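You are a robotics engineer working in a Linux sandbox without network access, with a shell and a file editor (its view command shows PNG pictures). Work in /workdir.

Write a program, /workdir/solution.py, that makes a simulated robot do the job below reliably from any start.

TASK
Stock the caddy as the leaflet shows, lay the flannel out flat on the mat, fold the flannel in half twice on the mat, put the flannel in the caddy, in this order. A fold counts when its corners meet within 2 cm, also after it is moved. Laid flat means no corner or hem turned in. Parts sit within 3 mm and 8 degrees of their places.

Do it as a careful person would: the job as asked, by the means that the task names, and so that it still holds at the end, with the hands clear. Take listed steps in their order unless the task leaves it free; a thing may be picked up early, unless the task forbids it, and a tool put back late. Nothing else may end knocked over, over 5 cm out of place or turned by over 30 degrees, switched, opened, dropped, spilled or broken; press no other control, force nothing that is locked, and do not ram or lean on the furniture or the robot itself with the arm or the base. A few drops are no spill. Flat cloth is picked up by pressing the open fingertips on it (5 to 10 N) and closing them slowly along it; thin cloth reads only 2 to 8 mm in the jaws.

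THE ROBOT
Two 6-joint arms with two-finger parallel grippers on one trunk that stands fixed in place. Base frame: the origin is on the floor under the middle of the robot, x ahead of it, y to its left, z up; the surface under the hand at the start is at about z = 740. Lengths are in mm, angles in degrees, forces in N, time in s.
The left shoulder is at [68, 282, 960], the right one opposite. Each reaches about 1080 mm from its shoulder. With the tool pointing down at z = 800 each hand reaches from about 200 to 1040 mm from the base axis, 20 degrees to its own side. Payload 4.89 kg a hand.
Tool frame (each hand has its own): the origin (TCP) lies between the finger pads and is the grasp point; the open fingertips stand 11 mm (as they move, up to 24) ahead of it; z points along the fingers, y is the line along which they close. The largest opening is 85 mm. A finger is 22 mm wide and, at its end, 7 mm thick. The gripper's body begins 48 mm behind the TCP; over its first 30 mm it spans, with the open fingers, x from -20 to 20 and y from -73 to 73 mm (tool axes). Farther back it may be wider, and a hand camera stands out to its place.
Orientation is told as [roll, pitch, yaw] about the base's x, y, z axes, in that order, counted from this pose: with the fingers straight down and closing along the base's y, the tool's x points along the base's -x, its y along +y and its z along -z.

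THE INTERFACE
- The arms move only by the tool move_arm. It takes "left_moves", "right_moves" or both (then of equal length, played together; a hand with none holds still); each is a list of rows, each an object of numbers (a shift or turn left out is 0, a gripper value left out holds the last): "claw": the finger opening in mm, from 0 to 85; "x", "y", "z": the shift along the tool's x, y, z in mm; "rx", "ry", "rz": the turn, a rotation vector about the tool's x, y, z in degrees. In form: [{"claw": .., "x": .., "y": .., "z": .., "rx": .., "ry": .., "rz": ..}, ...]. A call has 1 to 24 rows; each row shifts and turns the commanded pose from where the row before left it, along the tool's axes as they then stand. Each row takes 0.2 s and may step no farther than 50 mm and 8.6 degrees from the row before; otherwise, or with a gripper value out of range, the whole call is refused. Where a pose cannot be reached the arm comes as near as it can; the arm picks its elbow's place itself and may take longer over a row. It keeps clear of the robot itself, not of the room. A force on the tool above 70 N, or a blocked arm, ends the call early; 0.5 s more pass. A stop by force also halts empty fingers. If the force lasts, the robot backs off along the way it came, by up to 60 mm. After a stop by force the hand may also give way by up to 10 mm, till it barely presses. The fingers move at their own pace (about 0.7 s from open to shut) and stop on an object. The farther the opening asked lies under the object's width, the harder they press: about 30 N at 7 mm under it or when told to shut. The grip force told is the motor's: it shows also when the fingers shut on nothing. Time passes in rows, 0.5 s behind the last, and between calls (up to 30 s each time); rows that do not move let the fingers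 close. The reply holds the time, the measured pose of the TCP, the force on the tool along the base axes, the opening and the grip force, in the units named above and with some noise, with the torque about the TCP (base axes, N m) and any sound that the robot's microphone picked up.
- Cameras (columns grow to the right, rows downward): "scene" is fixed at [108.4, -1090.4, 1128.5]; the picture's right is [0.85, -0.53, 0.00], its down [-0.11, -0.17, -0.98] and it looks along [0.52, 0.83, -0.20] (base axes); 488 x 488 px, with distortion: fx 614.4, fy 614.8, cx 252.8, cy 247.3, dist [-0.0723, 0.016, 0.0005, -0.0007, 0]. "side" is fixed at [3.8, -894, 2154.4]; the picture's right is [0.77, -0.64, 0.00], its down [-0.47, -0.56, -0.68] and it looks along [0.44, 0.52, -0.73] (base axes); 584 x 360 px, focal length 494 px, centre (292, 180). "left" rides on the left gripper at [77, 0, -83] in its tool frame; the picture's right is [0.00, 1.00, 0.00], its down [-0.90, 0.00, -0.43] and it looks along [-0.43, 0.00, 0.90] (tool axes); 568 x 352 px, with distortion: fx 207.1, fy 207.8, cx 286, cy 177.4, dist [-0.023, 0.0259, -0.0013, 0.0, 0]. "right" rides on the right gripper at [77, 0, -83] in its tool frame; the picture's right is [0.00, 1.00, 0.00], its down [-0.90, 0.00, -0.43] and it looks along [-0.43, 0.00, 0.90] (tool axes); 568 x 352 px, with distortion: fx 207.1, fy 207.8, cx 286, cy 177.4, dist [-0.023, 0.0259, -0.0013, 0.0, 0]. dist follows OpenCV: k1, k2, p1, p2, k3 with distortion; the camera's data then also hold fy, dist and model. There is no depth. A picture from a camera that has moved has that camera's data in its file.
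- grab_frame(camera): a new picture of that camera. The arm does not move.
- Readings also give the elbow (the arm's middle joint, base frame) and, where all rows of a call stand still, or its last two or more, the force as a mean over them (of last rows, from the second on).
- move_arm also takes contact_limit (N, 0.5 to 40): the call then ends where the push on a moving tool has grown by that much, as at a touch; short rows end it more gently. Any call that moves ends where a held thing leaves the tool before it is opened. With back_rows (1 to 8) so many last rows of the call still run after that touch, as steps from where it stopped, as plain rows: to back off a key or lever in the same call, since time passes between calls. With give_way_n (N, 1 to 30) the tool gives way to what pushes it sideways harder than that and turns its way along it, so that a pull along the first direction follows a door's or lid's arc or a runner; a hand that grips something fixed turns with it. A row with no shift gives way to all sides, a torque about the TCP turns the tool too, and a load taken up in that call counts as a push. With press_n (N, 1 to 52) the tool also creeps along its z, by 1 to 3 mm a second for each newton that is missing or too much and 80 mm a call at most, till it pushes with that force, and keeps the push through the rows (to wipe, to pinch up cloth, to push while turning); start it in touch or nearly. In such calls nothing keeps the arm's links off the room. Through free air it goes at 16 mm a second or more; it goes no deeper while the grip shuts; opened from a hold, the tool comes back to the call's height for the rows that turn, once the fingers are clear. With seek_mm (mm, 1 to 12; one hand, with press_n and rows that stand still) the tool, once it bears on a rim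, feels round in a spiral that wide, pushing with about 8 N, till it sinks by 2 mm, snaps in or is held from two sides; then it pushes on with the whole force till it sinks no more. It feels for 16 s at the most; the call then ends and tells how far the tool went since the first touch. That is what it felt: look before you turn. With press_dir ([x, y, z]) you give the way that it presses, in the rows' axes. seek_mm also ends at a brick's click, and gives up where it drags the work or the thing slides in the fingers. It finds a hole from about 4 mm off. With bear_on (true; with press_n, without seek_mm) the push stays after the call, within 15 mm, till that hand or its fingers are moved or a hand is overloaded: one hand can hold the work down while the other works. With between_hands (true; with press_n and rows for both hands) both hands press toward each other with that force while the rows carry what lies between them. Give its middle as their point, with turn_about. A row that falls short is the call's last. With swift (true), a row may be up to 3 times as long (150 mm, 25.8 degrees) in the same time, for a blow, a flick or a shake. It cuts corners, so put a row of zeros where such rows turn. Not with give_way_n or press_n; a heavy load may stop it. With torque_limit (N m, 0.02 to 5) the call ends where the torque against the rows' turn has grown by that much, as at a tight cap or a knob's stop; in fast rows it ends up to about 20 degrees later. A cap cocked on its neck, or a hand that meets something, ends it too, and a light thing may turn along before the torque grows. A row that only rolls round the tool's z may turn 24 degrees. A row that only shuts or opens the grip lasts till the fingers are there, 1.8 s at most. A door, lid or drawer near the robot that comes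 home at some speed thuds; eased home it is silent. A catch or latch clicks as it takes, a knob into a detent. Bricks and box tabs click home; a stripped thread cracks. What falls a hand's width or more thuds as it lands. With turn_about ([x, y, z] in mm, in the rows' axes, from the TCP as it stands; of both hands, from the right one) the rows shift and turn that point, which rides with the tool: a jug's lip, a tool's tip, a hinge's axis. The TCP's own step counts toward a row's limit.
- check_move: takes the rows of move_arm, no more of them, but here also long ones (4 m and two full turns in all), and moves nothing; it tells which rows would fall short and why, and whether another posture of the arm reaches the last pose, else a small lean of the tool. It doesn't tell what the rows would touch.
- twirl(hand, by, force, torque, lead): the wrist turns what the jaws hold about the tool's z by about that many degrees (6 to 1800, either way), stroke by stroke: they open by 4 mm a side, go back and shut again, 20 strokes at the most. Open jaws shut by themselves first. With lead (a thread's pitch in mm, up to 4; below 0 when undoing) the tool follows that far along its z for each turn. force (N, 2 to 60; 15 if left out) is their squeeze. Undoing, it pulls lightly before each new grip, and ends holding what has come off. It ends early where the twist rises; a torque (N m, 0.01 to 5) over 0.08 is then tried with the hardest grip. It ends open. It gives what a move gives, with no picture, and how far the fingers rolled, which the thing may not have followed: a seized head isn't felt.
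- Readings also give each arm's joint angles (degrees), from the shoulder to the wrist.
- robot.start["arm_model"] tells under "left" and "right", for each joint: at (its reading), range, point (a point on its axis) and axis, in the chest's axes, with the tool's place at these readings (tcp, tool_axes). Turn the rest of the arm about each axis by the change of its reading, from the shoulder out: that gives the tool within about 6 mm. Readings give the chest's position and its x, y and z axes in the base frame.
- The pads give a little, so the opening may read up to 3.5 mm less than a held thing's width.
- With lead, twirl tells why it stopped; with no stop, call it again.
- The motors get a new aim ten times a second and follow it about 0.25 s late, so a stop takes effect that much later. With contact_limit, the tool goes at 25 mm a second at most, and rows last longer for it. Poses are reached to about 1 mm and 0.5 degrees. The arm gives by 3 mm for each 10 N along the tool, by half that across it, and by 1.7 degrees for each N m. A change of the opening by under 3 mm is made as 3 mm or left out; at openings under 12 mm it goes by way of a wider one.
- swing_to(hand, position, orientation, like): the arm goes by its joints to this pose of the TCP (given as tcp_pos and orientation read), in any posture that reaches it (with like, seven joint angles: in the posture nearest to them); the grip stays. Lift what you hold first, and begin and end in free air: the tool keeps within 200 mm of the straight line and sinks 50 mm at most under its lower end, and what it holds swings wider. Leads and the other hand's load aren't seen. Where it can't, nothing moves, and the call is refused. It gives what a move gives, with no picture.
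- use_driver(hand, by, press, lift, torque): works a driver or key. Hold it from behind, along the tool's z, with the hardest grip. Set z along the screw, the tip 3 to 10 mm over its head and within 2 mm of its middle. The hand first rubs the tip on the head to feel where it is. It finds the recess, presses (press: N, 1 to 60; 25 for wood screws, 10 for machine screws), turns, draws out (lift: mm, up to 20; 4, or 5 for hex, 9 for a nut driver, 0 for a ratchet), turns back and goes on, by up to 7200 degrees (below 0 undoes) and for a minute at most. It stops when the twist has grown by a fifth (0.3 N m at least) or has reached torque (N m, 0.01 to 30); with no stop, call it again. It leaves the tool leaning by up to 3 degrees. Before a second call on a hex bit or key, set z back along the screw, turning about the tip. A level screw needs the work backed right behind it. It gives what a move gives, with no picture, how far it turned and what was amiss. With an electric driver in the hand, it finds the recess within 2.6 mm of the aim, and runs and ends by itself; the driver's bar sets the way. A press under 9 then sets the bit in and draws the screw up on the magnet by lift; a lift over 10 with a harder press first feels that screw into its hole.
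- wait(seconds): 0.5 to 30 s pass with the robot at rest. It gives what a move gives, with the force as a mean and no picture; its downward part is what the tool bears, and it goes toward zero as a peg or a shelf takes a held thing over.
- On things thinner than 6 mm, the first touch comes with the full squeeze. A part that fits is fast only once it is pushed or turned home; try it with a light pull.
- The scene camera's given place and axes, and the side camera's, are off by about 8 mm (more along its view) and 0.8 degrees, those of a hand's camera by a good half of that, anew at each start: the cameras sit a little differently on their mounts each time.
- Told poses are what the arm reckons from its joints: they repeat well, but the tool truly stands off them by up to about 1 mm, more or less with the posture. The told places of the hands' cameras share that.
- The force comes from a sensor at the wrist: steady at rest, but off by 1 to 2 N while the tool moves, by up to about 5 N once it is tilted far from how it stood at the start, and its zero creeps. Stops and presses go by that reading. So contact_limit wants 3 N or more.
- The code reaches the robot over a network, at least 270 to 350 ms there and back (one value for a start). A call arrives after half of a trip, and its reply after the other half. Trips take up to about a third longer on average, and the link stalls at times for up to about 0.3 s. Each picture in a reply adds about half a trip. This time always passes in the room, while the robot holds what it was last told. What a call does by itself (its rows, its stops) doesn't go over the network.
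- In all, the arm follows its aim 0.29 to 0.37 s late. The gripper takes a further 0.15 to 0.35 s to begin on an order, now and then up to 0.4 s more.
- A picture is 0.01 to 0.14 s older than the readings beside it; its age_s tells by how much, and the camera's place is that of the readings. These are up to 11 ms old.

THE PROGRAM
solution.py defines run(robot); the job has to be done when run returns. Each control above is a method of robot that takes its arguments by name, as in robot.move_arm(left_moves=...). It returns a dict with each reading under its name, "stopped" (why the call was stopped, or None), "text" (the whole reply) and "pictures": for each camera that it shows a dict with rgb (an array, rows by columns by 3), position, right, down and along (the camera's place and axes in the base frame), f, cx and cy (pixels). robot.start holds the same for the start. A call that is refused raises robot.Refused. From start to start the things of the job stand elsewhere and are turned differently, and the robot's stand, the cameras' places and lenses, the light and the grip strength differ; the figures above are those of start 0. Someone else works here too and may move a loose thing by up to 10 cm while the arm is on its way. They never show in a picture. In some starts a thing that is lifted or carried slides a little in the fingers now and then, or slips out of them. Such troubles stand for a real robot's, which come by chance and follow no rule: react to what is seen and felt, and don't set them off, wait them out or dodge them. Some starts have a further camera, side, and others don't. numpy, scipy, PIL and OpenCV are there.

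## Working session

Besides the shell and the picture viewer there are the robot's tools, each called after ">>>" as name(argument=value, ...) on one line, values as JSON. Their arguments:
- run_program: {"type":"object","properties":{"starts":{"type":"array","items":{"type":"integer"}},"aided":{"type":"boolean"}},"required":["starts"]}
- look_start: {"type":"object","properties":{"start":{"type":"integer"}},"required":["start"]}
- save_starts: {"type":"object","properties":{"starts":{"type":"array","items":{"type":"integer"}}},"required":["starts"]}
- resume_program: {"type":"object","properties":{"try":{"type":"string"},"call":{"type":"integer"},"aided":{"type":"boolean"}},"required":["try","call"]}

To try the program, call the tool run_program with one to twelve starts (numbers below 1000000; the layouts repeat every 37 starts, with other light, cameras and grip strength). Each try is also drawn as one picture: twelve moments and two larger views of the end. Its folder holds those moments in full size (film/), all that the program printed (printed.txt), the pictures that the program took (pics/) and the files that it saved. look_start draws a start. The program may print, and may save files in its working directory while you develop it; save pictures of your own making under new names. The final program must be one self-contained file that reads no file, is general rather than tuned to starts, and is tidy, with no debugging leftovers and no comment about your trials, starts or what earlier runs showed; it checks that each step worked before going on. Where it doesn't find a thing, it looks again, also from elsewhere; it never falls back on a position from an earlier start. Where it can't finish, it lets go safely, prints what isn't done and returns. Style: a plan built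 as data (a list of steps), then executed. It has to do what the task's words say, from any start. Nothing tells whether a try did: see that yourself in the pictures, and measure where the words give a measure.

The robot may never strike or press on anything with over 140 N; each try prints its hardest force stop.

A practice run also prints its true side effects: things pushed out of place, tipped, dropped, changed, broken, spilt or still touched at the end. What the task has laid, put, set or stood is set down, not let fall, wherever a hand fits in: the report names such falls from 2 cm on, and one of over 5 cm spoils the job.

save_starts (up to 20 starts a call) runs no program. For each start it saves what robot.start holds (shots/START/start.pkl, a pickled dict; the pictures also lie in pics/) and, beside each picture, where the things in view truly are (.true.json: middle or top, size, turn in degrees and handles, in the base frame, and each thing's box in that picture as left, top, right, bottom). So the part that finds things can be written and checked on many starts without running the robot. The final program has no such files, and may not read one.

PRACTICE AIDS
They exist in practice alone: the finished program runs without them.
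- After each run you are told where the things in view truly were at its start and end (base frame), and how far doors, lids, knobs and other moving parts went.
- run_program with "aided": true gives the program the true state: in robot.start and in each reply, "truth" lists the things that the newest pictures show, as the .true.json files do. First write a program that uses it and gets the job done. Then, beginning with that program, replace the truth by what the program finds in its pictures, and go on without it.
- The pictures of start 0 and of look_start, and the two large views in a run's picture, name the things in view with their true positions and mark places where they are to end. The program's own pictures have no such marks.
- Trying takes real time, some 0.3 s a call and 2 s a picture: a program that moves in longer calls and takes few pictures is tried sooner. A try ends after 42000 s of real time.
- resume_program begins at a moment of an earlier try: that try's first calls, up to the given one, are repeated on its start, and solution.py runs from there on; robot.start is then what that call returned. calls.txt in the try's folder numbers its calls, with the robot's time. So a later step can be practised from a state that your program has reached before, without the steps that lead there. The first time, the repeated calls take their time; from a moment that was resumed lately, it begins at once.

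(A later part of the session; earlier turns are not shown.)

```bash
cd /workdir; cat src/a_core.py
```

```text
"""Stock the polishing caddy, then spread the flannel, fold it twice and put it in the caddy.

Lengths are in mm, angles in degrees, places in the base frame. A hand's pose is the vector
[x, y, z, lean_x, lean_y, yaw]: the tool is turned by yaw about the vertical and then leant, so
that the fingers point toward (lean_x, lean_y) by as many degrees as that vector is long.
"""
import itertools
from contextlib import suppress
from functools import cached_property, lru_cache, partial
from typing import Callable, NamedTuple
import pickle, time  #D

import cv2
import numpy as np
from scipy import ndimage, optimize, spatial
from scipy.spatial.transform import Rotation

HANDS = ("left", "right")
UP = np.array([0.0, 0.0, 1.0])
TOOL_DOWN = np.diag([-1.0, 1.0, -1.0])
PAD_WIDTH = 22.0
_LOG = open("log.txt", "w")  #D
_PICS = []  #D
np.set_printoptions(precision=1, suppress=True, linewidth=200)  #D
def log(*a):  #D
    print(*[round(float(x), 2) if isinstance(x, (float, np.floating)) else x for x in a], file=_LOG); _LOG.flush()  #D


def where():  #D
    import traceback, sys  #D
    log("MISHAP", " < ".join(f"{f.name}:{f.lineno}" for f in traceback.extract_tb(sys.exc_info()[2])))  #D
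LIMIT = 1100  #D


class Mishap(Exception):
    """A thing is not where it was thought to be; a new look and a new try may help."""


class Failed(Exception):
    """A step could not be done."""


# ---------------------------------------------------------------- geometry

def heading(angle):
    return np.array([np.cos(np.radians(angle)), np.sin(np.radians(angle))])


def bearing(vector):
    return float(np.degrees(np.arctan2(vector[1], vector[0])))


def wrap(angle, period=360.0):
    return (angle + period / 2) % period - period / 2


def norm(vector):
    return np.linalg.norm(vector, axis=-1)


def unit(vector):
    return np.asarray(vector, float) / max(norm(vector), 1e-9)


def across(vector):
    """The plane vector turned a quarter turn to the left."""
    return np.array([-vector[1], vector[0]])


def at_height(point, z):
    return np.array([point[0], point[1], z], float)


def pose(point, yaw=0.0, lean=(0.0, 0.0)):
    return np.array([*point[:3], *lean, yaw], float)


def shifted(q, offset):
    return q + np.array([*offset, 0.0, 0.0, 0.0])


def at_least(q, z):
    return shifted(q, max(0.0, z - q[2]) * UP)


def lean_matrix(lean):
    return Rotation.from_rotvec([lean[1], -lean[0], 0.0], degrees=True).as_matrix()


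def tool_axes(q):
    return lean_matrix(q[3:5]) @ turn_matrix("z", q[5]) @ TOOL_DOWN


def downward(q):
    """The downward direction in the tool's axes."""
    return (-tool_axes(q)[2]).tolist()


def turn_matrix(axis, angle):
    return Rotation.from_euler(axis, angle, degrees=True).as_matrix()


def frame(point, axes=np.eye(3)):
    return np.block([[axes, np.array(point, float)[:, None]], [np.zeros((1, 3)), np.ones((1, 1))]])


def level_frame(place, z=0.0):
    """The frame at a place [x, y, yaw] of the table."""
    return frame(at_height(place, z), turn_matrix("z", place[2]))


def carried(matrix, points):
    return np.asarray(points, float) @ matrix[:3, :3].T + matrix[:3, 3]


def pose_of(tool):
    """The pose of a hand whose tool has this frame."""
    lean = unit(tool[:2, 2]) * np.degrees(np.arccos(np.clip(-tool[2, 2], -1, 1)))
    return pose(tool[:3, 3], bearing((lean_matrix(lean).T @ tool[:3, :3] @ TOOL_DOWN)[:, 0]), lean)


def tip_ahead(opening):
    """How far the fingertips stand ahead of the TCP; the linkage swings them forward as they shut."""
    return np.sqrt(57.15 ** 2 - (opening / 2 - 5.1) ** 2) - 32.8


# ---------------------------------------------------------------- the arms

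SIDE = {"left": 1.0, "right": -1.0}
UPPER_ARM, FOREARM, WRIST_SIDE, WRIST_AHEAD, WRIST_TO_TCP = 425.0, 392.0, 134.0, 100.0, 242.0


def shoulder(hand):
    return np.array([60.0, 420.0 * SIDE[hand], 960.0])


class Posture:
    """Where the joints of an arm lie for a pose of its hand."""

    def __init__(self, hand, q):
        axes, base, side = tool_axes(q), shoulder(hand), SIDE[hand]
        self.wrist = q[:3] - WRIST_TO_TCP * axes[:, 2]
        flat = (self.wrist - base)[:2]
        self.azimuth = bearing(flat) + side * np.degrees(np.arcsin(min(1.0, WRIST_SIDE / norm(flat))))
        ahead, normal = at_height(heading(self.azimuth), 0), at_height(heading(self.azimuth + 90), 0)
        link = np.cross(axes[:, 2], normal)
        self.regular = norm(link)
        link = unit(link)
        self.inner_wrist = self.wrist - WRIST_AHEAD * link
        self.forearm_end = self.inner_wrist + side * WRIST_SIDE * normal
        out, rise = (self.forearm_end - base) @ ahead, self.forearm_end[2] - base[2]
        span = np.hypot(out, rise)
        self.spare = min(UPPER_ARM + FOREARM - span, span - 200.0)
        cosine = (UPPER_ARM ** 2 + span ** 2 - FOREARM ** 2) / (2 * UPPER_ARM * span)
        lift = np.arctan2(rise, out) + np.arccos(np.clip(cosine, -1, 1))
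        self.elbow = base + UPPER_ARM * (np.cos(lift) * ahead + np.sin(lift) * UP)
        self.roll = np.degrees(np.arctan2(np.cross(-link, axes[:, 0]) @ axes[:, 2], -link @ axes[:, 0]))
        self.roll += 360 * np.round((self.azimuth - q[5] - self.roll) / 360)

    def underside(self):
        """Points under the wrist's joints."""
        disc = np.insert(45 * heading(np.arange(0, 360, 45)).T, 2, -62, axis=1)
        return np.vstack([joint + disc for joint in (self.wrist, self.inner_wrist, self.forearm_end)])

    def fine(self, spare=10.0):
        return self.spare >= spare and abs(self.roll) <= 170 and self.regular > 0.3


def leant_to_reach(hand, point, yaw, ahead=0.0, lean=(0.0, 0.0), toward=None):
    """The pose with this point so far ahead of the TCP, and with this lean.

    Where the arm needs that, it leans farther: away from the shoulder, or else along the bearing toward."""
    way = heading(bearing(point - shoulder(hand)) if toward is None else toward)
    for extra in np.arange(0.0, 70.0 - norm(lean), 2.0):
        q = pose(point, yaw, lean + extra * way)
        q = shifted(q, -ahead * tool_axes(q)[:, 2])
        if Posture(hand, q).spare >= 10:
            break
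    return q


# ---------------------------------------------------------------- pictures

class View:
    """A picture of a hand's camera, with the camera's frame and lens and with the frame and opening of the hand."""

    def __init__(self, data, hand, tool, opening):
        self.rgb, self.hand, self.tool, self.opening = data["rgb"].astype(np.float32), hand, tool, opening
        self.told = frame(data["position"], Rotation.from_matrix(np.column_stack([data["right"], data["down"], data["along"]])).as_matrix())
        self.lens = np.array([[data["f"], 0, data["cx"]], [0, data.get("fy", data["f"]), data["cy"]], [0, 0, 1]], float)
        self.dist = np.array(data.get("dist", np.zeros(5)), float)
        self.mount(np.zeros(6))

    @cached_property
    def tones(self):
        """For each pixel: log red over green, log blue over green, and log green."""
        red, green, blue = np.moveaxis(np.log(cv2.GaussianBlur(self.rgb, (0, 0), 0.6) + 2), -1, 0)
        return np.stack([red - green, blue - green, green], -1)

    def mount(self, error):
        """Correct the told place by the shift and the turn with which the camera sits on its mount."""
        self.position = carried(self.told, error[:3])
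        self.axes = self.told[:3, :3] @ Rotation.from_rotvec(error[3:], degrees=True).as_matrix()

    def shows(self, points):
        """Which of the points lie within the picture and not behind the fingers."""
        pixels = self.project(points)
        inside = (pixels > 4).all(-1) & (pixels < np.array(self.rgb.shape[1::-1]) - 5).all(-1)
        eye, ray = (self.position - self.tool[:3, 3]) @ self.tool[:3, :3], (np.asarray(points, float) - self.position) @ self.tool[:3, :3]
        _, y, z = np.moveaxis(eye + ray * (eye[0] - PAD_WIDTH / 2) / np.maximum(-ray[..., :1], 1e-6), -1, 0)
        behind = tip_ahead(self.opening) + 4 - z
        between = (np.abs(y) < 0.85 * self.opening / 2 - 3) & (z > -35)
        return inside & ((behind < 0) | between | (np.abs(y) > self.opening / 2 + 14 + behind))

    def project(self, points):
        """Pixels of the points; far outside the picture for those that the camera cannot see."""
        local = (np.asarray(points, float) - self.position) @ self.axes
        depth = np.maximum(local[..., 2], 1e-3)
        x, y = local[..., 0] / depth, local[..., 1] / depth
        r2 = np.minimum(x * x + y * y, 4.0)
        k1, k2, p1, p2, k3 = self.dist
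        gain = 1 + r2 * (k1 + r2 * (k2 + r2 * k3))
        u = x * gain + 2 * p1 * x * y + p2 * (r2 + 2 * x * x)
        v = y * gain + p1 * (r2 + 2 * y * y) + 2 * p2 * x * y
        pixels = np.stack([u, v], -1) * self.lens.diagonal()[:2] + self.lens[:2, 2]
        return np.where(r2[..., None] < 4.0, pixels, -1000.0)

    def rays(self, pixels):
        pixels = np.asarray(pixels, float)
        ideal = cv2.undistortPoints(pixels.reshape(-1, 1, 2), self.lens, self.dist).reshape(-1, 2)
        rays = np.column_stack([ideal, np.ones(len(ideal))]) @ self.axes.T
        return (rays / norm(rays)[:, None]).reshape(*pixels.shape[:-1], 3)

    def on_plane(self, pixels, point, normal=UP):
        rays = self.rays(pixels)
        return self.position + rays * (((point - self.position) @ normal) / (rays @ normal))[..., None]

    def sample(self, image, points, outside=0.0):
        """The image's values at the pixels where a two-dimensional array of points appears."""
        pixels = self.project(points).astype(np.float32)
        return cv2.remap(image.astype(np.float32), pixels[..., 0], pixels[..., 1], cv2.INTER_LINEAR,
                         borderMode=cv2.BORDER_CONSTANT, borderValue=(outside,) * 3)

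    def edge_strength(self, lines):
        """How fast the colour changes along these lines of pixels; changes of shade count less."""
        slope = slopes(self.rgb, lines)
        return norm(slope - 0.6 * slope.mean(axis=-1, keepdims=True))


def slopes(image, lines):
    return ndimage.gaussian_filter1d(cv2.remap(image, lines[..., 0], lines[..., 1], cv2.INTER_CUBIC), 1.5, axis=1, order=1, mode="nearest")


def triangulate(eyes, points):
    """The place where the lines from the eyes through the points meet, and the widest miss."""
    rejections = [np.eye(3) - np.outer(d, d) for d in (unit(point - eye) for eye, point in zip(eyes, points))]
    place = np.linalg.solve(sum(rejections), sum(r @ eye for r, eye in zip(rejections, eyes)))
    return place, max(norm(r @ (place - eye)) for r, eye in zip(rejections, eyes))


# ---------------------------------------------------------------- the robot

class Rig:
    """The robot, driven by poses in the base frame."""

    def __init__(self, robot):
        self.robot = robot
        self.reading = robot.start
        self.aim = {hand: self.pose(hand) for hand in HANDS}
        self.mounts = {hand: np.zeros(6) for hand in HANDS}
        self.eyes = {}

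    def tool(self, hand):
        axes = Rotation.from_euler("xyz", self.reading[hand + "_orientation"], degrees=True).as_matrix() @ TOOL_DOWN
        return frame(self.reading[hand + "_tcp_pos"], axes)

    def pose(self, hand, tool=None):
        q = pose_of(self.tool(hand) if tool is None else tool)
        roll = -SIDE[hand] * self.reading[hand + "_joint angles"][6]
        q[5] += 360 * np.round((Posture(hand, q).roll - roll) / 360)
        return q

    def opening(self, hand):
        return self.reading[hand + "_opening"]

    def force(self, hand):
        return np.array(self.reading[hand + "_ft_force"], float)

    def send(self, rows, **options):
        """One call of move_arm; returns why it was stopped, or None."""
        t0 = time.time()  #D
        self.reading = self.robot.move_arm(**{hand + "_moves": moves for hand, moves in rows.items()}, **options)
        log("   t", self.reading["t"], "w", round(time.time() - t0), "n", len(list(rows.values())[0]), options or "", (self.reading["stopped"] or "")[:150], *[f"{h[0].upper()} {self.pose(h)} F{self.force(h)} o{self.opening(h)} g{self.reading[h + '_grasp_force']}" for h in rows])  #D
        return self.reading["stopped"]

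    def move(self, paths, step=45.0, turn=8.4, claw=None, **options):
        """Lead the hands together through their lists of poses; returns why they were stopped, or None."""
        paths = {hand: np.vstack([self.aim[hand], path]) for hand, path in paths.items()}
        legs = np.array([np.diff(path, axis=0) for path in paths.values()])
        turn /= 1 + max(norm(path[:, 3:5]).max() for path in paths.values()) / 200
        counts = np.maximum(norm(legs[..., :3]) / step, norm(legs[..., 3:]) / turn).max(axis=0)
        counts = np.maximum(np.ceil(counts - 1e-6), 1).astype(int)
        marks = np.concatenate([[0]] + [leg + np.arange(1, n + 1) / n for leg, n in enumerate(counts)])
        poses = {hand: np.column_stack([np.interp(marks, np.arange(len(path)), column) for column in path.T]) for hand, path in paths.items()}
        for batch in np.array_split(np.arange(1, len(marks)), np.ceil((len(marks) - 1) / 24)):
            rows = {hand: [row_between(way[k - 1], way[k]) for k in batch] for hand, way in poses.items()}
            for hand in set(rows) & set(claw or ()):
                rows[hand][0]["claw"] = float(claw[hand])
            stopped = self.send(rows, **options)
            misses = {hand: self.pose(hand) - way[batch[-1]] for hand, way in poses.items()}
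            for hand, miss in misses.items():
                astray = stopped or norm(miss[:3]) > 5 or norm(miss[3:]) > 2
                if astray and not stopped: log("   ASTRAY", hand, miss, [l[:200] for l in self.reading["text"].split("\n") if ":" not in l[:25]][:1])  #D
                self.aim[hand] = poses[hand][batch[-1]] + (miss if astray or "press_n" in options else 0)
            if stopped or max(norm(miss[:3]) for miss in misses.values()) > 15:
                return stopped or "fell short"
        return None

    def grip(self, openings, **options):
        """Take the jaws through their lists of openings while the arms stand still."""
        stopped = self.send({hand: [{"claw": float(w)} for w in widths] for hand, widths in openings.items()}, **options)
        if stopped or options:
            self.aim.update({hand: self.pose(hand) for hand in openings})
        return stopped

    def look(self, camera):
        reply = self.robot.grab_frame(camera=camera)
        hand = camera if camera in HANDS else "left"
        view = View(reply["pictures"][camera], hand, self.tool(hand), self.opening(hand))
        view.mount(self.mounts.get(camera, np.zeros(6)))
        if camera in self.eyes:
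            view.tool = view.told @ np.linalg.inv(self.eyes[hand])
            self.aim[hand] = self.pose(hand, view.tool)
        view.index = len(_PICS); _PICS.append(dict(reply["pictures"][camera], rgb=cv2.imencode(".jpg", np.ascontiguousarray(reply["pictures"][camera]["rgb"][..., ::-1]), [cv2.IMWRITE_JPEG_QUALITY, 97, cv2.IMWRITE_JPEG_SAMPLING_FACTOR, cv2.IMWRITE_JPEG_SAMPLING_FACTOR_444])[1].tobytes(), cam=camera, mount=self.mounts.get(camera), tool=view.tool, truth=reply.get("truth"), reading={k: v for k, v in self.reading.items() if k.startswith(HANDS) or k == "t"}))  #D
        fl = [t for t in reply.get("truth") or [] if t["name"] == "flannel"]  #D
        log("   pic", view.index, camera, *([np.array(fl[0]["own_corners"]).astype(int).tolist(), fl[0]["top_z"], fl[0]["lies_open"]] if fl else []))  #D
        return view


def row_between(a, b):
    axes = tool_axes(a)
    turn = Rotation.from_matrix(axes.T @ tool_axes(b)).as_rotvec(degrees=True)
    return dict(zip(("x", "y", "z", "rx", "ry", "rz"), map(float, [*axes.T @ (b - a)[:3], *turn])))
```

```bash
cd /workdir; cat src/e_stock.py
```

```text
# ---------------------------------------------------------------- planning grasps

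JAW_PLAY, RELEASE_PLAY = 12.0, 4.0
TILTS = (0, 8, 16, 24, 32, 45, 58, 90)
REGRASP_SPOT = (-50.0, 0.0)


class Hold(NamedTuple):
    """How a hand holds a part: the tool's frame in the part's frame, and the width between the pads."""
    hand: str
    grip: np.ndarray
    width: float

    def pose(self, part_frame):
        return pose_of(part_frame @ self.grip)


class Goal(NamedTuple):
    """Where a part is to be set down: a spot of the caddy, the level of its foot, its stance and the rim it has to pass."""
    spot: tuple
    level: float
    stance: int
    rim: float

    def place(self, bench):
        return bench.in_caddy(self.spot) + [0, 0, -90 * (self.stance > 0)]


@lru_cache
def hand_points(width, play):
    """Points on the outside of the gripper and its camera, in the tool's frame."""
    tip, inner = tip_ahead(width), (width + play) / 2
    profile = ((0, 7, 11), (6, 10, 7), (11, 13.5, 7), (20, 7, 11), (25, 13.5, 7), (38, 15, 14), (48, 22, 14))
    points = [(x, y, tip - back) for back, thick, half in profile for x in (-half, 0, half) for y in (inner, inner + thick)]
    points += [(x, y, z) for x in (-20, 0, 20) for y in np.linspace(0, 52 + inner / 2, 6) for z in (-48, -78)]
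    points += [(x, y, -110) for x, y in 45 * heading(np.arange(0, 181, 30)).T]
    points += [(84 + x, y, -90 + z) for x, z in 26 * heading(np.arange(0, 360, 45)).T for y in (0, 20)]
    return np.vstack([points, np.array(points) * [1, -1, 1]])


def clearance(points, blocks):
    return min([points[:, 2].min() - TABLE] + [np.maximum(block.gap(points), points[:, 2] - block.top).min() for block in blocks])


def grips(kind):
    """The ways to grip a part, apart from its symmetry: merit, the tool's frame in the part's, width."""
    for tilt, sign, side in itertools.product(TILTS, (1, -1), range(2 - kind.round)):
        for depth in ((19.0, 14.0, 9.0) if tilt < 90 else (kind.size[2] / 2,)) * (tilt > 0 or sign > 0):
            axes, width = turn_matrix("z", 90 * side) @ lean_matrix((sign * tilt, 0)) @ TOOL_DOWN, kind.size[1 - side]
            past_axis = 6.0 * (kind.round or tilt == 90) * at_height(axes[:2, 2], 0)
            tips = (kind.size[2] / 2 - depth) * UP + past_axis
            yield 0.6 * min(depth, 19), frame(tips - tip_ahead(width) * axes[:, 2], axes), width


def symmetries(kind):
    """The turns after which a part looks the same, but for the pot's label."""
    flips = (0,) if kind is POT else (0, 180)
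    spins = np.arange(0, 360, 10 if kind.round else 180)
    return [frame(np.zeros(3), turn_matrix("z", spin) @ turn_matrix("x", flip)) for flip in flips for spin in spins]


def pose_merit(hand, tool, width, play, blocks):
    """How good it is to have the tool there; minus infinity if it cannot be."""
    if abs(tool[2, 1]) > 0.05 or tool[2, 2] > -0.5:
        return -np.inf
    q = pose_of(tool)
    postures = [Posture(hand, shifted(q, rise * UP)) for rise in (0, 100)]
    if abs(q[5]) > 135 or postures[0].wrist[0] > 950 or not all(posture.fine(12) for posture in postures):
        return -np.inf
    room, tilt = clearance(np.vstack([carried(tool, hand_points(width, play)), postures[0].underside()]), blocks), norm(q[3:5])
    if room < -1.5:
        return -np.inf
    return 3 * min(room, 6) + 0.2 * min(room, 20) - 15 * (room < 0) - abs(q[5]) / 45 - 0.1 * tilt - (tilt / 18) ** 2


def plan_carry(bench, part, goal):
    """The best hold that suits both the part's place and the goal, and the part's frame at the goal in the caddy's frame."""
    blocks = bench.blocks(part) + [Block(bench.caddy, CADDY_SIZE, TRAY_FLOOR), Block(bench.mat, MAT_SIZE, MAT_TOP)]
    end, turns = part.kind.frame(goal.place(bench), goal.level, goal.stance), symmetries(part.kind)
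    label_turned = (1 - np.eye(len(turns))) * 12 * (part.kind is POT and part.stance == 0)
    best = (-np.inf, None)
    for (bonus, grip, width), hand in itertools.product(grips(part.kind), HANDS[::-1]):
        puts = [bonus + pose_merit(hand, end @ turn @ grip, width, RELEASE_PLAY, blocks) for turn in turns]
        if max(puts) + 22 > best[0]:
            merits = np.add.outer([pose_merit(hand, part.frame @ turn @ grip, width, JAW_PLAY, blocks) for turn in turns], puts) - label_turned
            if merits.max() > best[0]:
                pick, put = (turns[k] for k in np.unravel_index(merits.argmax(), merits.shape))
                best = (merits.max(), (Hold(hand, pick @ grip, width), np.linalg.inv(level_frame(bench.caddy)) @ end @ put @ pick.T))
    return best[1]


def plan_route(bench, part):
    """The next goal of a part, with its plan: the seat, or else the tray, from where a new hold brings it further; None if no hold suits.

    A pot that lies is stood up in the tray first, where its label can be read."""
    seat = Goal(part.seat, part.kind.seat_level, 0, PIN_TOP if part.kind is DRUM else RACK_TOP)
    standing, lying = (Goal(REGRASP_SPOT, TRAY_FLOOR, stance, TRAY_FLOOR) for stance in (0, part.stance))
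    for goal in (standing, seat, lying) if part.kind is POT and part.stance else (seat, standing, lying):
        plan = plan_carry(bench, part, goal)
        if plan:
            return goal, *plan
    return None


def way_out(bench, part):
    """The shift along the ground that takes the part farthest from its neighbours."""
    ways = 40 * heading(np.arange(0, 360, 15)).T
    stops = part.place[:2] + np.array([0.2, 0.6, 1.0])[:, None, None] * ways
    room = np.min([block.gap(stops) for block in bench.blocks(part)], axis=0)
    return ways[np.minimum(room, 60).sum(axis=0).argmax()]


def cruise_height(bench, part, hold, start, end):
    """The least height of the TCP at which hand and part pass clear of everything between the two poses."""
    points = np.vstack([hand_points(hold.width, 0.0), carried(np.linalg.inv(hold.grip), part.kind.shape()[:, :3])])
    way = [start + share * (end - start) for share in np.linspace(0, 1, 25)]
    swept, blocks = np.vstack([at_height(q, 0) + points @ tool_axes(q).T for q in way]), bench.blocks(part)
    tops = np.max([np.where(block.gap(swept) < 12, block.top, TRAY_FLOOR) for block in blocks], axis=0)
    return max((tops - swept[:, 2]).max() + 12, end[2])


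# ---------------------------------------------------------------- stocking

PARKED = {"left": pose((640, 480, 1000)), "right": pose((640, -420, 1000))}
SURVEY_MIDDLES = {"left": (730.0, 250.0), "right": (730.0, -170.0)}
SURVEY_STATIONS = (((0, 0, 1000), 0, (0, 0)), ((20, -90, 960), 55, (0, 18)), ((110, -30, 940), 100, (8, 0)), ((-70, 0, 930), 0, (32, 0)),
                   ((20, 90, 960), -55, (0, -18)), ((110, 30, 940), -100, (8, 0)), ((60, 0, 960), 0, (-15, 0)))
PART_RANGE = ((830.0, -150.0), (290.0, 480.0))
SAFE_FOOT = TABLE + 85
PECKS = ((0, 0), (2.4, 0), (-2.4, 0), (0, 2), (0, -2), (0, 0), (4.8, 0), (-4.8, 0))
SEAT_NAMES = ("the first stick", "the second stick", "the third stick", "the first drum", "the second drum", "the pot")
RING = np.vstack([1.1 * heading(np.arange(0, 361, 45)).T, (0, 0)])


def nearer_hand(spot):
    return "right" if spot[1] < 60 else "left"


class Stocker:
    """Finds the things on the table and puts the parts into the caddy."""

    def __init__(self, rig, bench):
        self.rig, self.bench = rig, bench

    def tour(self, offset=(0.0, 0.0)):
        """Pictures of the table from all round."""
        views = []
        self.rig.move({hand: [at_least(self.rig.aim[hand], 930)] for hand in HANDS}, claw=dict.fromkeys(HANDS, 85))
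        for point, yaw, lean in SURVEY_STATIONS:
            self.rig.move({hand: [pose(at_height(np.add(SURVEY_MIDDLES[hand], offset), 0) + point, yaw, lean)] for hand in HANDS})
            views += [self.rig.look(hand) for hand in HANDS]
        return views

    def survey(self):
        """Calibrate the cameras, and find mat, caddy and parts."""
        rig, bench = self.rig, self.bench
        for offset in ((0, 0), (-40, 70), (-40, -70)):
            views = self.tour(offset)
            fingers = [FingerView([view for view in views if view.hand == hand]) for hand in HANDS]
            places = [footprint(views, size) for size in (MAT_SIZE, CADDY_SIZE)]
            found = all(place is not None for place in places) and calibrate(views, fingers, *places)
            if found:
                rig.mounts, bench.mat, bench.caddy = found
                rig.eyes = {view.hand: view.told for view in fingers}
                for view in views:
                    view.mount(rig.mounts[view.hand])
                bench.learn_table(views)
                bench.read_rack(views)
                for part in bench.parts:
                    bench.search(part, views, *PART_RANGE)
                return
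        raise Failed("the mat and the caddy were not found")

    def make_room(self, hand):
        """Park the other hand."""
        other = HANDS[1 - HANDS.index(hand)]
        if norm(self.rig.aim[other] - PARKED[other]) > 10:
            self.rig.move({other: [at_least(self.rig.aim[other], 930), PARKED[other]]})

    def look_round(self, spot):
        """Three pictures of a spot of the table, from different sides."""
        hand, views = nearer_hand(spot), []
        self.make_room(hand)
        for yaw in (-60.0, 0.0, 60.0):
            q = leant_to_reach(hand, at_height(spot[:2] - 50 * heading(yaw), 920), yaw)
            self.rig.move({hand: [at_least(self.rig.aim[hand], 900), q]}, claw={hand: 85})
            views.append(self.rig.look(hand))
        return views

    def find_caddy(self, views):
        """Bring the caddy's place up to date, also if it has been moved."""
        bench = self.bench
        if not bench.refit_caddy(views, bench.part_blocks(None)):
            views = self.tour()
            place = footprint(views, CADDY_SIZE)
            if place is None or not bench.refit_caddy(views, [], place):
                raise Failed("the caddy was not found")

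    def find_part(self, part):
        """Look for a part that is not where it was: first round that place, then all over the table."""
        last, part.place, part.seated = part.place, None, False
        if last is not None and self.bench.search(part, self.look_round(last), last, (170, 170)):
            return
        views = self.tour()
        self.find_caddy(views)
        if not self.bench.search(part, views, *PART_RANGE):
            raise Failed(f"the {part.kind.name} was not found")

    def holds(self, hold):
        return -4.5 < self.rig.opening(hold.hand) - hold.width < 2.5

    def release(self, hand, opening):
        self.rig.grip({hand: [opening]})
        self.rig.move({hand: [shifted(self.rig.aim[hand], 12 * UP), at_least(self.rig.aim[hand], 870)]})

    def pick(self, part, hold):
        """Take the part; returns the hold as the camera measures it."""
        rig, bench, hand, views = self.rig, self.bench, hold.hand, []
        self.make_room(hand)
        for rise, least in ((95, 880), (42, 838)):
            seen, over = part.place, at_least(shifted(hold.pose(part.frame), rise * UP), least)
            rig.move({hand: [over] if views else [at_least(rig.aim[hand], least), over]}, claw={hand: 85})
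            views.append(rig.look(hand))
            if not bench.refit(part, views) or norm(part.place[:2] - seen[:2]) > 8:
                raise Mishap
        q = hold.pose(part.frame)
        rig.grip({hand: [hold.width + JAW_PLAY]})
        rig.move({hand: [shifted(q, min(27.0, part.block.top - part.level) * UP)]})
        blocked = rig.move({hand: [q]}, contact_limit=5.0) and rig.pose(hand)[2] - q[2] > 5
        if not blocked:
            rig.grip({hand: [0]})
        if blocked or not self.holds(hold):
            self.release(hand, hold.width + JAW_PLAY)
            raise Mishap
        miss = np.linalg.inv(part.frame @ hold.grip) @ rig.tool(hand)
        rig.look(hand)  #D
        log("   miss", miss[:3, 3].round(2).tolist(), np.degrees(miss[0, 2]))  #D
        return hold._replace(grip=hold.grip @ frame(miss[:3, 3] * [1, 0, 1], turn_matrix("y", np.degrees(miss[0, 2]))))

    def carry(self, part, hold, path, **options):
        """Move the held part, and make sure that it is still there."""
        self.rig.move({hold.hand: path}, **options)
        if not self.holds(hold):
            part.place = self.rig.aim[hold.hand][:3].copy()
            self.release(hold.hand, hold.width + JAW_PLAY)
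            raise Mishap

    def put_back(self, part, hold):
        """Set the held part down where it came from."""
        home = hold.pose(part.frame)
        height = home[2] + SAFE_FOOT - part.level
        self.carry(part, hold, [at_least(self.rig.aim[hold.hand], height), at_least(home, height), shifted(home, 15 * UP)])
        self.carry(part, hold, [shifted(home, -3 * UP)], contact_limit=4.0)
        self.release(hold.hand, hold.width + JAW_PLAY)

    def put(self, part, hold, goal, end):
        """Carry the held part to the goal, where its frame in the caddy's is to be end, and set it down."""
        rig, bench, hand = self.rig, self.bench, hold.hand

        def aim(rise, ahead=0.0, aside=0.0):
            q = hold.pose(level_frame(bench.caddy) @ end)
            return shifted(q, at_height(ahead * heading(q[5]) + aside * heading(q[5] + 90), rise))

        def sees_caddy(near=None):
            view = rig.look(hand)
            blocks = bench.part_blocks(part) + [part.kind.block_round(view.tool @ np.linalg.inv(hold.grip))]
            return bench.refit_caddy([view], blocks, near=near)

        def short():
            return rig.pose(hand)[2] - aim(0)[2]

        entry = goal.rim - goal.level + 9
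        height = cruise_height(bench, part, hold, rig.aim[hand], aim(entry))
        self.carry(part, hold, [at_least(rig.aim[hand], height), at_least(aim(0), height)], step=40)
        if not sees_caddy():
            log("CADDY LOST")  #D
            self.put_back(part, hold)
            self.find_caddy(self.tour())
            raise Mishap
        self.carry(part, hold, [at_least(aim(0), height), aim(entry)], step=30)
        for count, offset in enumerate(PECKS):
            if count % 5 == 0:
                sees_caddy(goal.spot)
            over = aim(max(entry, short()), *offset)
            self.carry(part, hold, [over, aim(-3, *offset)], contact_limit=4.0)
            log("SHORT", short(), offset, rig.force(hand), rig.reading[hand + "_wrist_torque"])  #D
            if short() > 10:
                self.carry(part, hold, [aim(short(), *spot) for spot in RING + offset], press_n=5.0, press_dir=downward(over))
                log("SHORT ring", short())  #D
            if 2 < short() < 17:
                self.carry(part, hold, [aim(-3, *offset)], contact_limit=8.0)
                log("SHORT+", short())  #D
            if short() < 10:
                break
            self.carry(part, hold, [shifted(rig.aim[hand], 5 * UP)])
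        else:
            self.put_back(part, hold)
            raise Mishap
        rig.look(hand)  #D
        self.release(hand, hold.width + RELEASE_PLAY)
        part.place, part.level, part.stance, part.seated = goal.place(bench), goal.level, goal.stance, goal.spot == part.seat
        rig.grip({hand: [85]})
        if not self.rests(part, [rig.look(hand)]) and not self.rests(part, self.look_round(part.place)):
            log("NOT SEEN")  #D
            raise Mishap

    def nudge(self, part):
        """Drag a part that no hold suits into the open, under the shut fingertips."""
        rig, hand, way = self.rig, nearer_hand(part.place), at_height(way_out(self.bench, part), 0)
        top = leant_to_reach(hand, at_height(part.place, part.block.top), 0.0, tip_ahead(0.0))
        log("NUDGE", part.kind.name, part.place, part.stance, way)  #D
        self.make_room(hand)
        if not rig.move({hand: [at_least(rig.aim[hand], 900), at_least(top, 900), shifted(top, 15 * UP)]}, claw={hand: 0}):
            rig.move({hand: [shifted(top, -3 * UP)]}, contact_limit=3.0)
            rig.move({hand: [shifted(rig.aim[hand], way)]}, step=6, press_n=4.0, press_dir=downward(top))
        rig.move({hand: [at_least(rig.aim[hand], 870)]})

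    def rests(self, part, views):
        """Whether the pictures show the part where it was set down."""
        bench = self.bench
        bench.refit_caddy(views, bench.part_blocks(None))
        quality, place, _ = bench.match(part, views, part.place, part.stance)
        log("check", quality, (place - part.place)[:2])  #D
        return quality > 0.55 and norm((place - part.place)[:2]) < (3 if part.seated else 8)

    def stock(self, part, attempts):
        """Seat one part."""
        lost = part.place is None
        for _ in range(attempts):
            if lost:
                self.find_part(part)
            if part.kind is POT and part.stance == 0:
                views = self.look_round(part.place)
                self.bench.refit(part, views)
                self.bench.read_label(part, views)
            route = plan_route(self.bench, part)
            if self.bench.caddy[1] < -120 and part is self.bench.parts[1] and not hasattr(self, "nudged"):  #D
                if part.stance: self.nudged = route = None  #D
                else: route = next(((goal, *plan) for goal in (Goal((20.0, 0.0), TRAY_FLOOR, 2, TRAY_FLOOR), Goal((20.0, 0.0), TRAY_FLOOR, 1, TRAY_FLOOR)) for plan in [plan_carry(self.bench, part, goal)] if plan), route)  #D
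            if route is None:
                self.nudge(part)
                lost = True
                continue
            goal, hold, end = route
            log("STOCK", part.kind.name, part.place, part.stance, goal, hold.hand, hold.pose(part.frame), hold.pose(level_frame(self.bench.caddy) @ end))  #D
            try:
                self.put(part, self.pick(part, hold), goal, end)
                lost = False
            except Mishap:
                where()  #D
                lost = True
            if part.seated:
                return
        raise Failed(f"the {part.kind.name} could not be seated")

    def try_to_stock(self, index):
        """Seat this part; if that fails it waits until the others are out of its way."""
        with suppress(Failed):
            self.stock(self.bench.parts[index], 6)

    def stock_the_rest(self):
        for part in self.bench.parts:
            if not part.seated:
                self.find_part(part)
                self.stock(part, 6)

    def revisit(self):
        self.find_caddy(self.look_round(self.bench.caddy))
```

```bash
cd /workdir; cat src/c_see.py; cat dev/exp20.py; cat dev/xb.sh dev/full.sh; cat dev/ed.py; cat dev/lw.py; cat dev/pq.py
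```

```text
# ---------------------------------------------------------------- seeing the flannel

CLOTH, LAYER = 310.0, 3.0


def cloth_mask(view, shine):
    """The pixels that show the flannel: those that are plainly yellow, and the warm ones within so many pixels of them."""
    rgb = cv2.GaussianBlur(view.rgb, (0, 0), 0.7) + 4
    logs = np.log(rgb)
    rgb /= np.exp(np.median((logs - logs[..., 1:2])[np.ptp(logs, axis=-1) < 0.3], axis=0))
    red, green, blue = np.moveaxis(np.log(rgb), -1, 0)
    amount = (rgb[..., 0] + rgb[..., 1]) / 2 - rgb[..., 2]
    yellow = ndimage.binary_opening(((green - blue) - 0.6 * np.abs(red - green) > 0.32) & (amount > 12))
    warm = (green - blue > np.maximum(0.18, red - green + 0.03)) & (red - blue > 0.25) & (amount > 10)
    mask = ndimage.binary_dilation(yellow, iterations=shine, mask=warm)
    inner = ndimage.binary_erosion(mask, iterations=2)
    return inner | (mask & (amount > 0.45 * ndimage.maximum_filter(amount, 5)))


def outline_in(view, ground, middle, half, shine=8):
    """The flannel's outline round the middle, as plane points in the frame of the ground."""
    points = grid(middle, (half, half), 1.0, LAYER)
    patch = ndimage.binary_opening(view.sample(cloth_mask(view, shine), carried(ground, points)) > 0.5)
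    contours = cv2.findContours(patch.astype(np.uint8), cv2.RETR_EXTERNAL, cv2.CHAIN_APPROX_NONE)[0]
    best = max(contours, key=cv2.contourArea, default=None)
    if best is None or cv2.contourArea(best) < 600:
        raise Mishap
    return points[best[:, 0, 1], best[:, 0, 0], :2]


def extreme(points, angle, band=1.5):
    reach = points @ heading(angle)
    return points[reach > reach.max() - band].mean(axis=0)


def coverage(outline):
    """The share of the open flannel's area that this outline holds."""
    return cv2.contourArea(outline.astype(np.float32)) / CLOTH ** 2


class Tip(NamedTuple):
    """A point of the flannel's outline, and the direction from there into the cloth."""
    point: np.ndarray
    inward: float

    def inside(self, depth):
        return self.point + depth * heading(self.inward)

    def offsets(self, outline, reach):
        """How far inward and how far aside the outline's points within reach lie."""
        near = outline[norm(outline - self.point) < reach] - self.point
        if len(near) < 20:
            raise Mishap
        return near @ heading(self.inward), near @ heading(self.inward + 90)

    def refound(self, outline):
        """The same tip on this outline."""
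        depth, aside = self.offsets(outline, 45.0)
        rank = depth + 0.25 * np.abs(aside)
        best = rank < rank.min() + 1.5
        return self._replace(point=self.inside(depth[best].mean()) + aside[best].mean() * heading(self.inward + 90))

    def squared(self, outline):
        """The point in which the two edges beside this square corner meet, also if the corner is turned in."""
        point, sides = self.refound(outline).point, (self.inward - 45, self.inward + 45)
        for along, inward in (sides, sides[::-1]):
            with suppress(Mishap):
                point = point + np.median(Tip(point + 35 * heading(along), inward).offsets(outline, 25.0)[0]) * heading(inward)
        return point


def tip_at(outline, point):
    """The tip at this point of the outline; it points along the middle between its two sides."""
    near = outline[norm(outline - point) < 45] - point
    return Tip(point, bearing((near / np.maximum(norm(near), 10)[:, None]).sum(axis=0)))


def corner_toward(outline, angle):
    """The square corner of the outline that points along this bearing."""
    return Tip(extreme(outline, angle), angle + 180).squared(outline)


def ends_of(outline):
    """The right and the left end of the outline's near side."""
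    return np.array([corner_toward(outline, angle) for angle in (225, 135)])


def corners_of(outline):
    """The corners of an outline that lies about square: near right, far right, far left, near left."""
    return np.array([extreme(outline, angle) for angle in (225, 315, 45, 135)])


def square_of(outline):
    """The same corners, as the points in which the lines along the four sides meet."""
    corners, lines = corners_of(outline), []
    for start, end in zip(corners, np.roll(corners, -1, axis=0)):
        share, aside = (outline - start) @ unit(end - start) / max(norm(end - start), 1.0), (outline - start) @ across(unit(end - start))
        side = outline[(np.abs(share - 0.5) < 0.35) & (np.abs(aside) < 40)]
        if len(side) < 20:
            raise Mishap
        dx, dy, x, y = cv2.fitLine(side.astype(np.float32), cv2.DIST_HUBER, 0, 0.01, 0.01).ravel()
        lines.append([dy, -dx, dy * x - dx * y])
    return np.array([np.linalg.lstsq(pair[:, :2], pair[:, 2], rcond=None)[0] for pair in np.stack([np.roll(lines, 1, axis=0), lines], 1).astype(float)])


def inward_from(corners, k):
    """The tip at one of these corners."""
    return Tip(corners[k], bearing(corners.mean(axis=0) - corners[k]))


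def sides_of(corners):
    return norm(np.roll(corners, -1, axis=0) - corners)


def misfit(outline, corners):
    """How far the sides between the corners are from the outline, for 30 points on each side."""
    sides = np.linspace(corners, np.roll(corners, -1, axis=0), 30, axis=1)
    return spatial.cKDTree(outline).query(sides)[0]

CREASE_OVERHANG = 20.0
STACK_PINCH = Pinch(18.0, 70.0, -15.0)


def pinch_stack(self, hand, tip, pinch, force=5.0):
    rig = self.rig
    self.go({hand: [at_least(rig.aim[hand], 880), self.over(hand, tip, pinch, 0.0, 130), self.over(hand, tip, pinch, 0.0, 75)]}, claw={hand: pinch.opening})
    tip = tip._replace(point=tip.squared(self.outline(hand, tip.point, 90)))
    log("STACK", tip)
    self.go({hand: [self.over(hand, tip, pinch, 0.0, rise) for rise in (45, 15, -2)]})
    rig.grip({hand: pinch.opening * np.array([1, 1, 1, 0.8, 0.6, 0.4, 0.2, 0, 0, 0])}, press_n=force, press_dir=downward(rig.aim[hand]))
    log("HOLDS", hand, rig.opening(hand))
    self.reversed[hand] = 180.0 * (abs(wrap(tip.inward - rig.aim[hand][5])) > 90)
    rig.look(hand)
    rig.look("scene")
    return tip


def stow(self):
    rig, hand = self.rig, "left"
    tray = self.bench.in_caddy(TRAY_MIDDLE)
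    tray = at_height(carried(np.linalg.inv(self.mat), at_height(tray, MAT_TOP)), tray[2] - self.bench.mat[2])
    watch = self.reaching("right", (0, -110, 120), 50.0, lean=(20, 26))
    self.go({"right": [at_least(rig.aim["right"], 900), watch]}, claw={"right": 85})
    tip = pinch_stack(self, hand, Tip(self.corners[1], bearing(self.corners[3] - self.corners[1])), STACK_PINCH)
    rig.look("right")
    for depth, rise in ((25, 50), (60, 140), (90, 230)):
        self.carry({hand: [self.held(hand, at_height(tip.inside(depth), rise), 135, 25 * heading(-45))]}, step=25)
        log("HOLDS", rig.opening(hand))
        rig.look("right")
    rig.look("scene")

    def at(s, rise):
        return self.held(hand, at_height(tray[:2] + s * heading(-45), rise), 135, 15 * heading(-45))

    self.go({"right": [self.reaching("right", (-50, -320, 110), 40.0, lean=(26, 22))]})
    self.go({hand: [at(-135, 240)]})
    for stations in (((-135, 215), (-120, 190), (-70, 160)), ((10, 92),), ((60, 44), (92, 12))):
        self.carry({hand: [at(*station) for station in stations]}, step=20)
        rig.look("right")
    rig.grip({hand: [55]})
    self.go({hand: [shifted(rig.aim[hand], 80 * UP)]}, step=25)
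    rig.look(hand)
    rig.look("right")
    self.check_tray(tray)
    self.iron("right", np.array([placed(corner, tray) for corner in self.corners]), 1, TRAY_FLOOR - MAT_TOP + 2 * LAYER)
    self.check_tray(tray)


def run(robot):
    rig, bench = Rig(robot), Bench()
    folder = Folder(rig, bench)
    try:
        known(robot, rig, bench, 8)
        folder.corners = square_of(folder.overview())
        folder.fold_again()
        log("STEP put")
        rig.look("left")
        stow(folder)
    except (Mishap, Failed, robot.Refused):
        where()
        log(__import__("sys").exc_info()[1])
        rig.look("scene")
    finally:
        pickle.dump(_PICS, open("pics.pkl", "wb"))
#!/bin/bash
cd /workdir; dev/build.sh src/a_core.py src/b_fit.py src/d_bench.py src/c_see.py src/e_stock.py src/f_fold.py dev/states.py "$@"
#!/bin/bash
/workdir/dev/build.sh src/a_core.py src/b_fit.py src/d_bench.py src/c_see.py src/e_stock.py src/f_fold.py src/g_plan.py
class Ed:
    def __init__(s,p): s.p='/workdir/'+p; s.s=open(s.p).read()
    def sub(s,a,b,cnt=1):
        assert a in s.s, a
        s.s=s.s.replace(a,b,cnt)
    def between(s,start,end,new):
        i=s.s.index(start); j=s.s.index(end,i)
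        s.s=s.s[:i]+new+s.s[j:]
    def save(s): open(s.p,'w').write(s.s)
# stow story: true corners (sorted by layer as they lay after fold 2) at each picture from the last FOLDED before the stow
import sys,re,numpy as np
for run in sys.argv[1:]:
    L=open(f'/workdir/runs/{run}/log.txt').read().split('\n'); cal=[l for l in L if l.startswith('calibration')][-1]; mat=np.array(eval(cal[cal.index('['):]))[12:14]-[188,198]
    idx=[i for i,l in enumerate(L) if l.startswith('STEP put')]
    if not idx: continue
    print('==',run); order=None; prev=None; tag=''
    for l in L[idx[-1]:]:
        if l.startswith(('HOLDS','VAR','MISHAP','SHORT','LOST')): tag+=' '+l[:40]
        if l.startswith('   pic') and '[[' in l:
            c=np.array(eval(l[l.index('[['):l.index(']]')+2]),float)-[*mat,742]
            if order is None: order=np.argsort(c[:,2])
            c=c[order]
            if prev is not None and np.abs(c-prev).max()<3: continue
            prev=c; D=np.linalg.norm(c[:,None]-c,axis=-1).max(); m=np.median(c,0)
            print('p%-3s %-5s'%tuple(l.split()[1:3]),'at %4d,%4d,%3d '%tuple(m),' '.join('%3d,%3d,%3d|'%tuple(x) for x in c-m),'max %2d'%D,tag); tag=''
# usage: pq.py out-cols scale crop run:idx,idx run:idx ...   (crop: c = centre crop, f = full)
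import sys,pickle
sys.path.insert(0,'/workdir/dev')
from mont import mont
from pk import load
import numpy as np
from PIL import Image, ImageDraw
cols,sc,crop=int(sys.argv[1]),float(sys.argv[2]),sys.argv[3]
ims=[]
for a in sys.argv[4:]:
    run,idx=a.split(':')
    P=load(run)
    I=[]
    for t in idx.split(','):
        if '-' in t[1:]: x,y=t.split('-'); I+=list(range(int(x),int(y)+1))
        else: I.append(int(t))
    for i in I:
        if i>=len(P): continue
        im=Image.fromarray(P[i]['rgb'])
        if P[i]['cam'] in('left','right'):
            im=im.rotate(180)
            if crop=='c': im=im.crop((142,50,422,270))
        elif crop=='c': im=im.crop((130,120,410,340))
        else: im=im.crop((0,60,488,412))
        ImageDraw.Draw(im).text((3,im.size[1]-12),f"{run[8:]} {i} {P[i]['cam']}",fill=(255,60,60))
        ims.append(np.array(im))
mont(ims,'/workdir/v/a.png',cols,sc)
```

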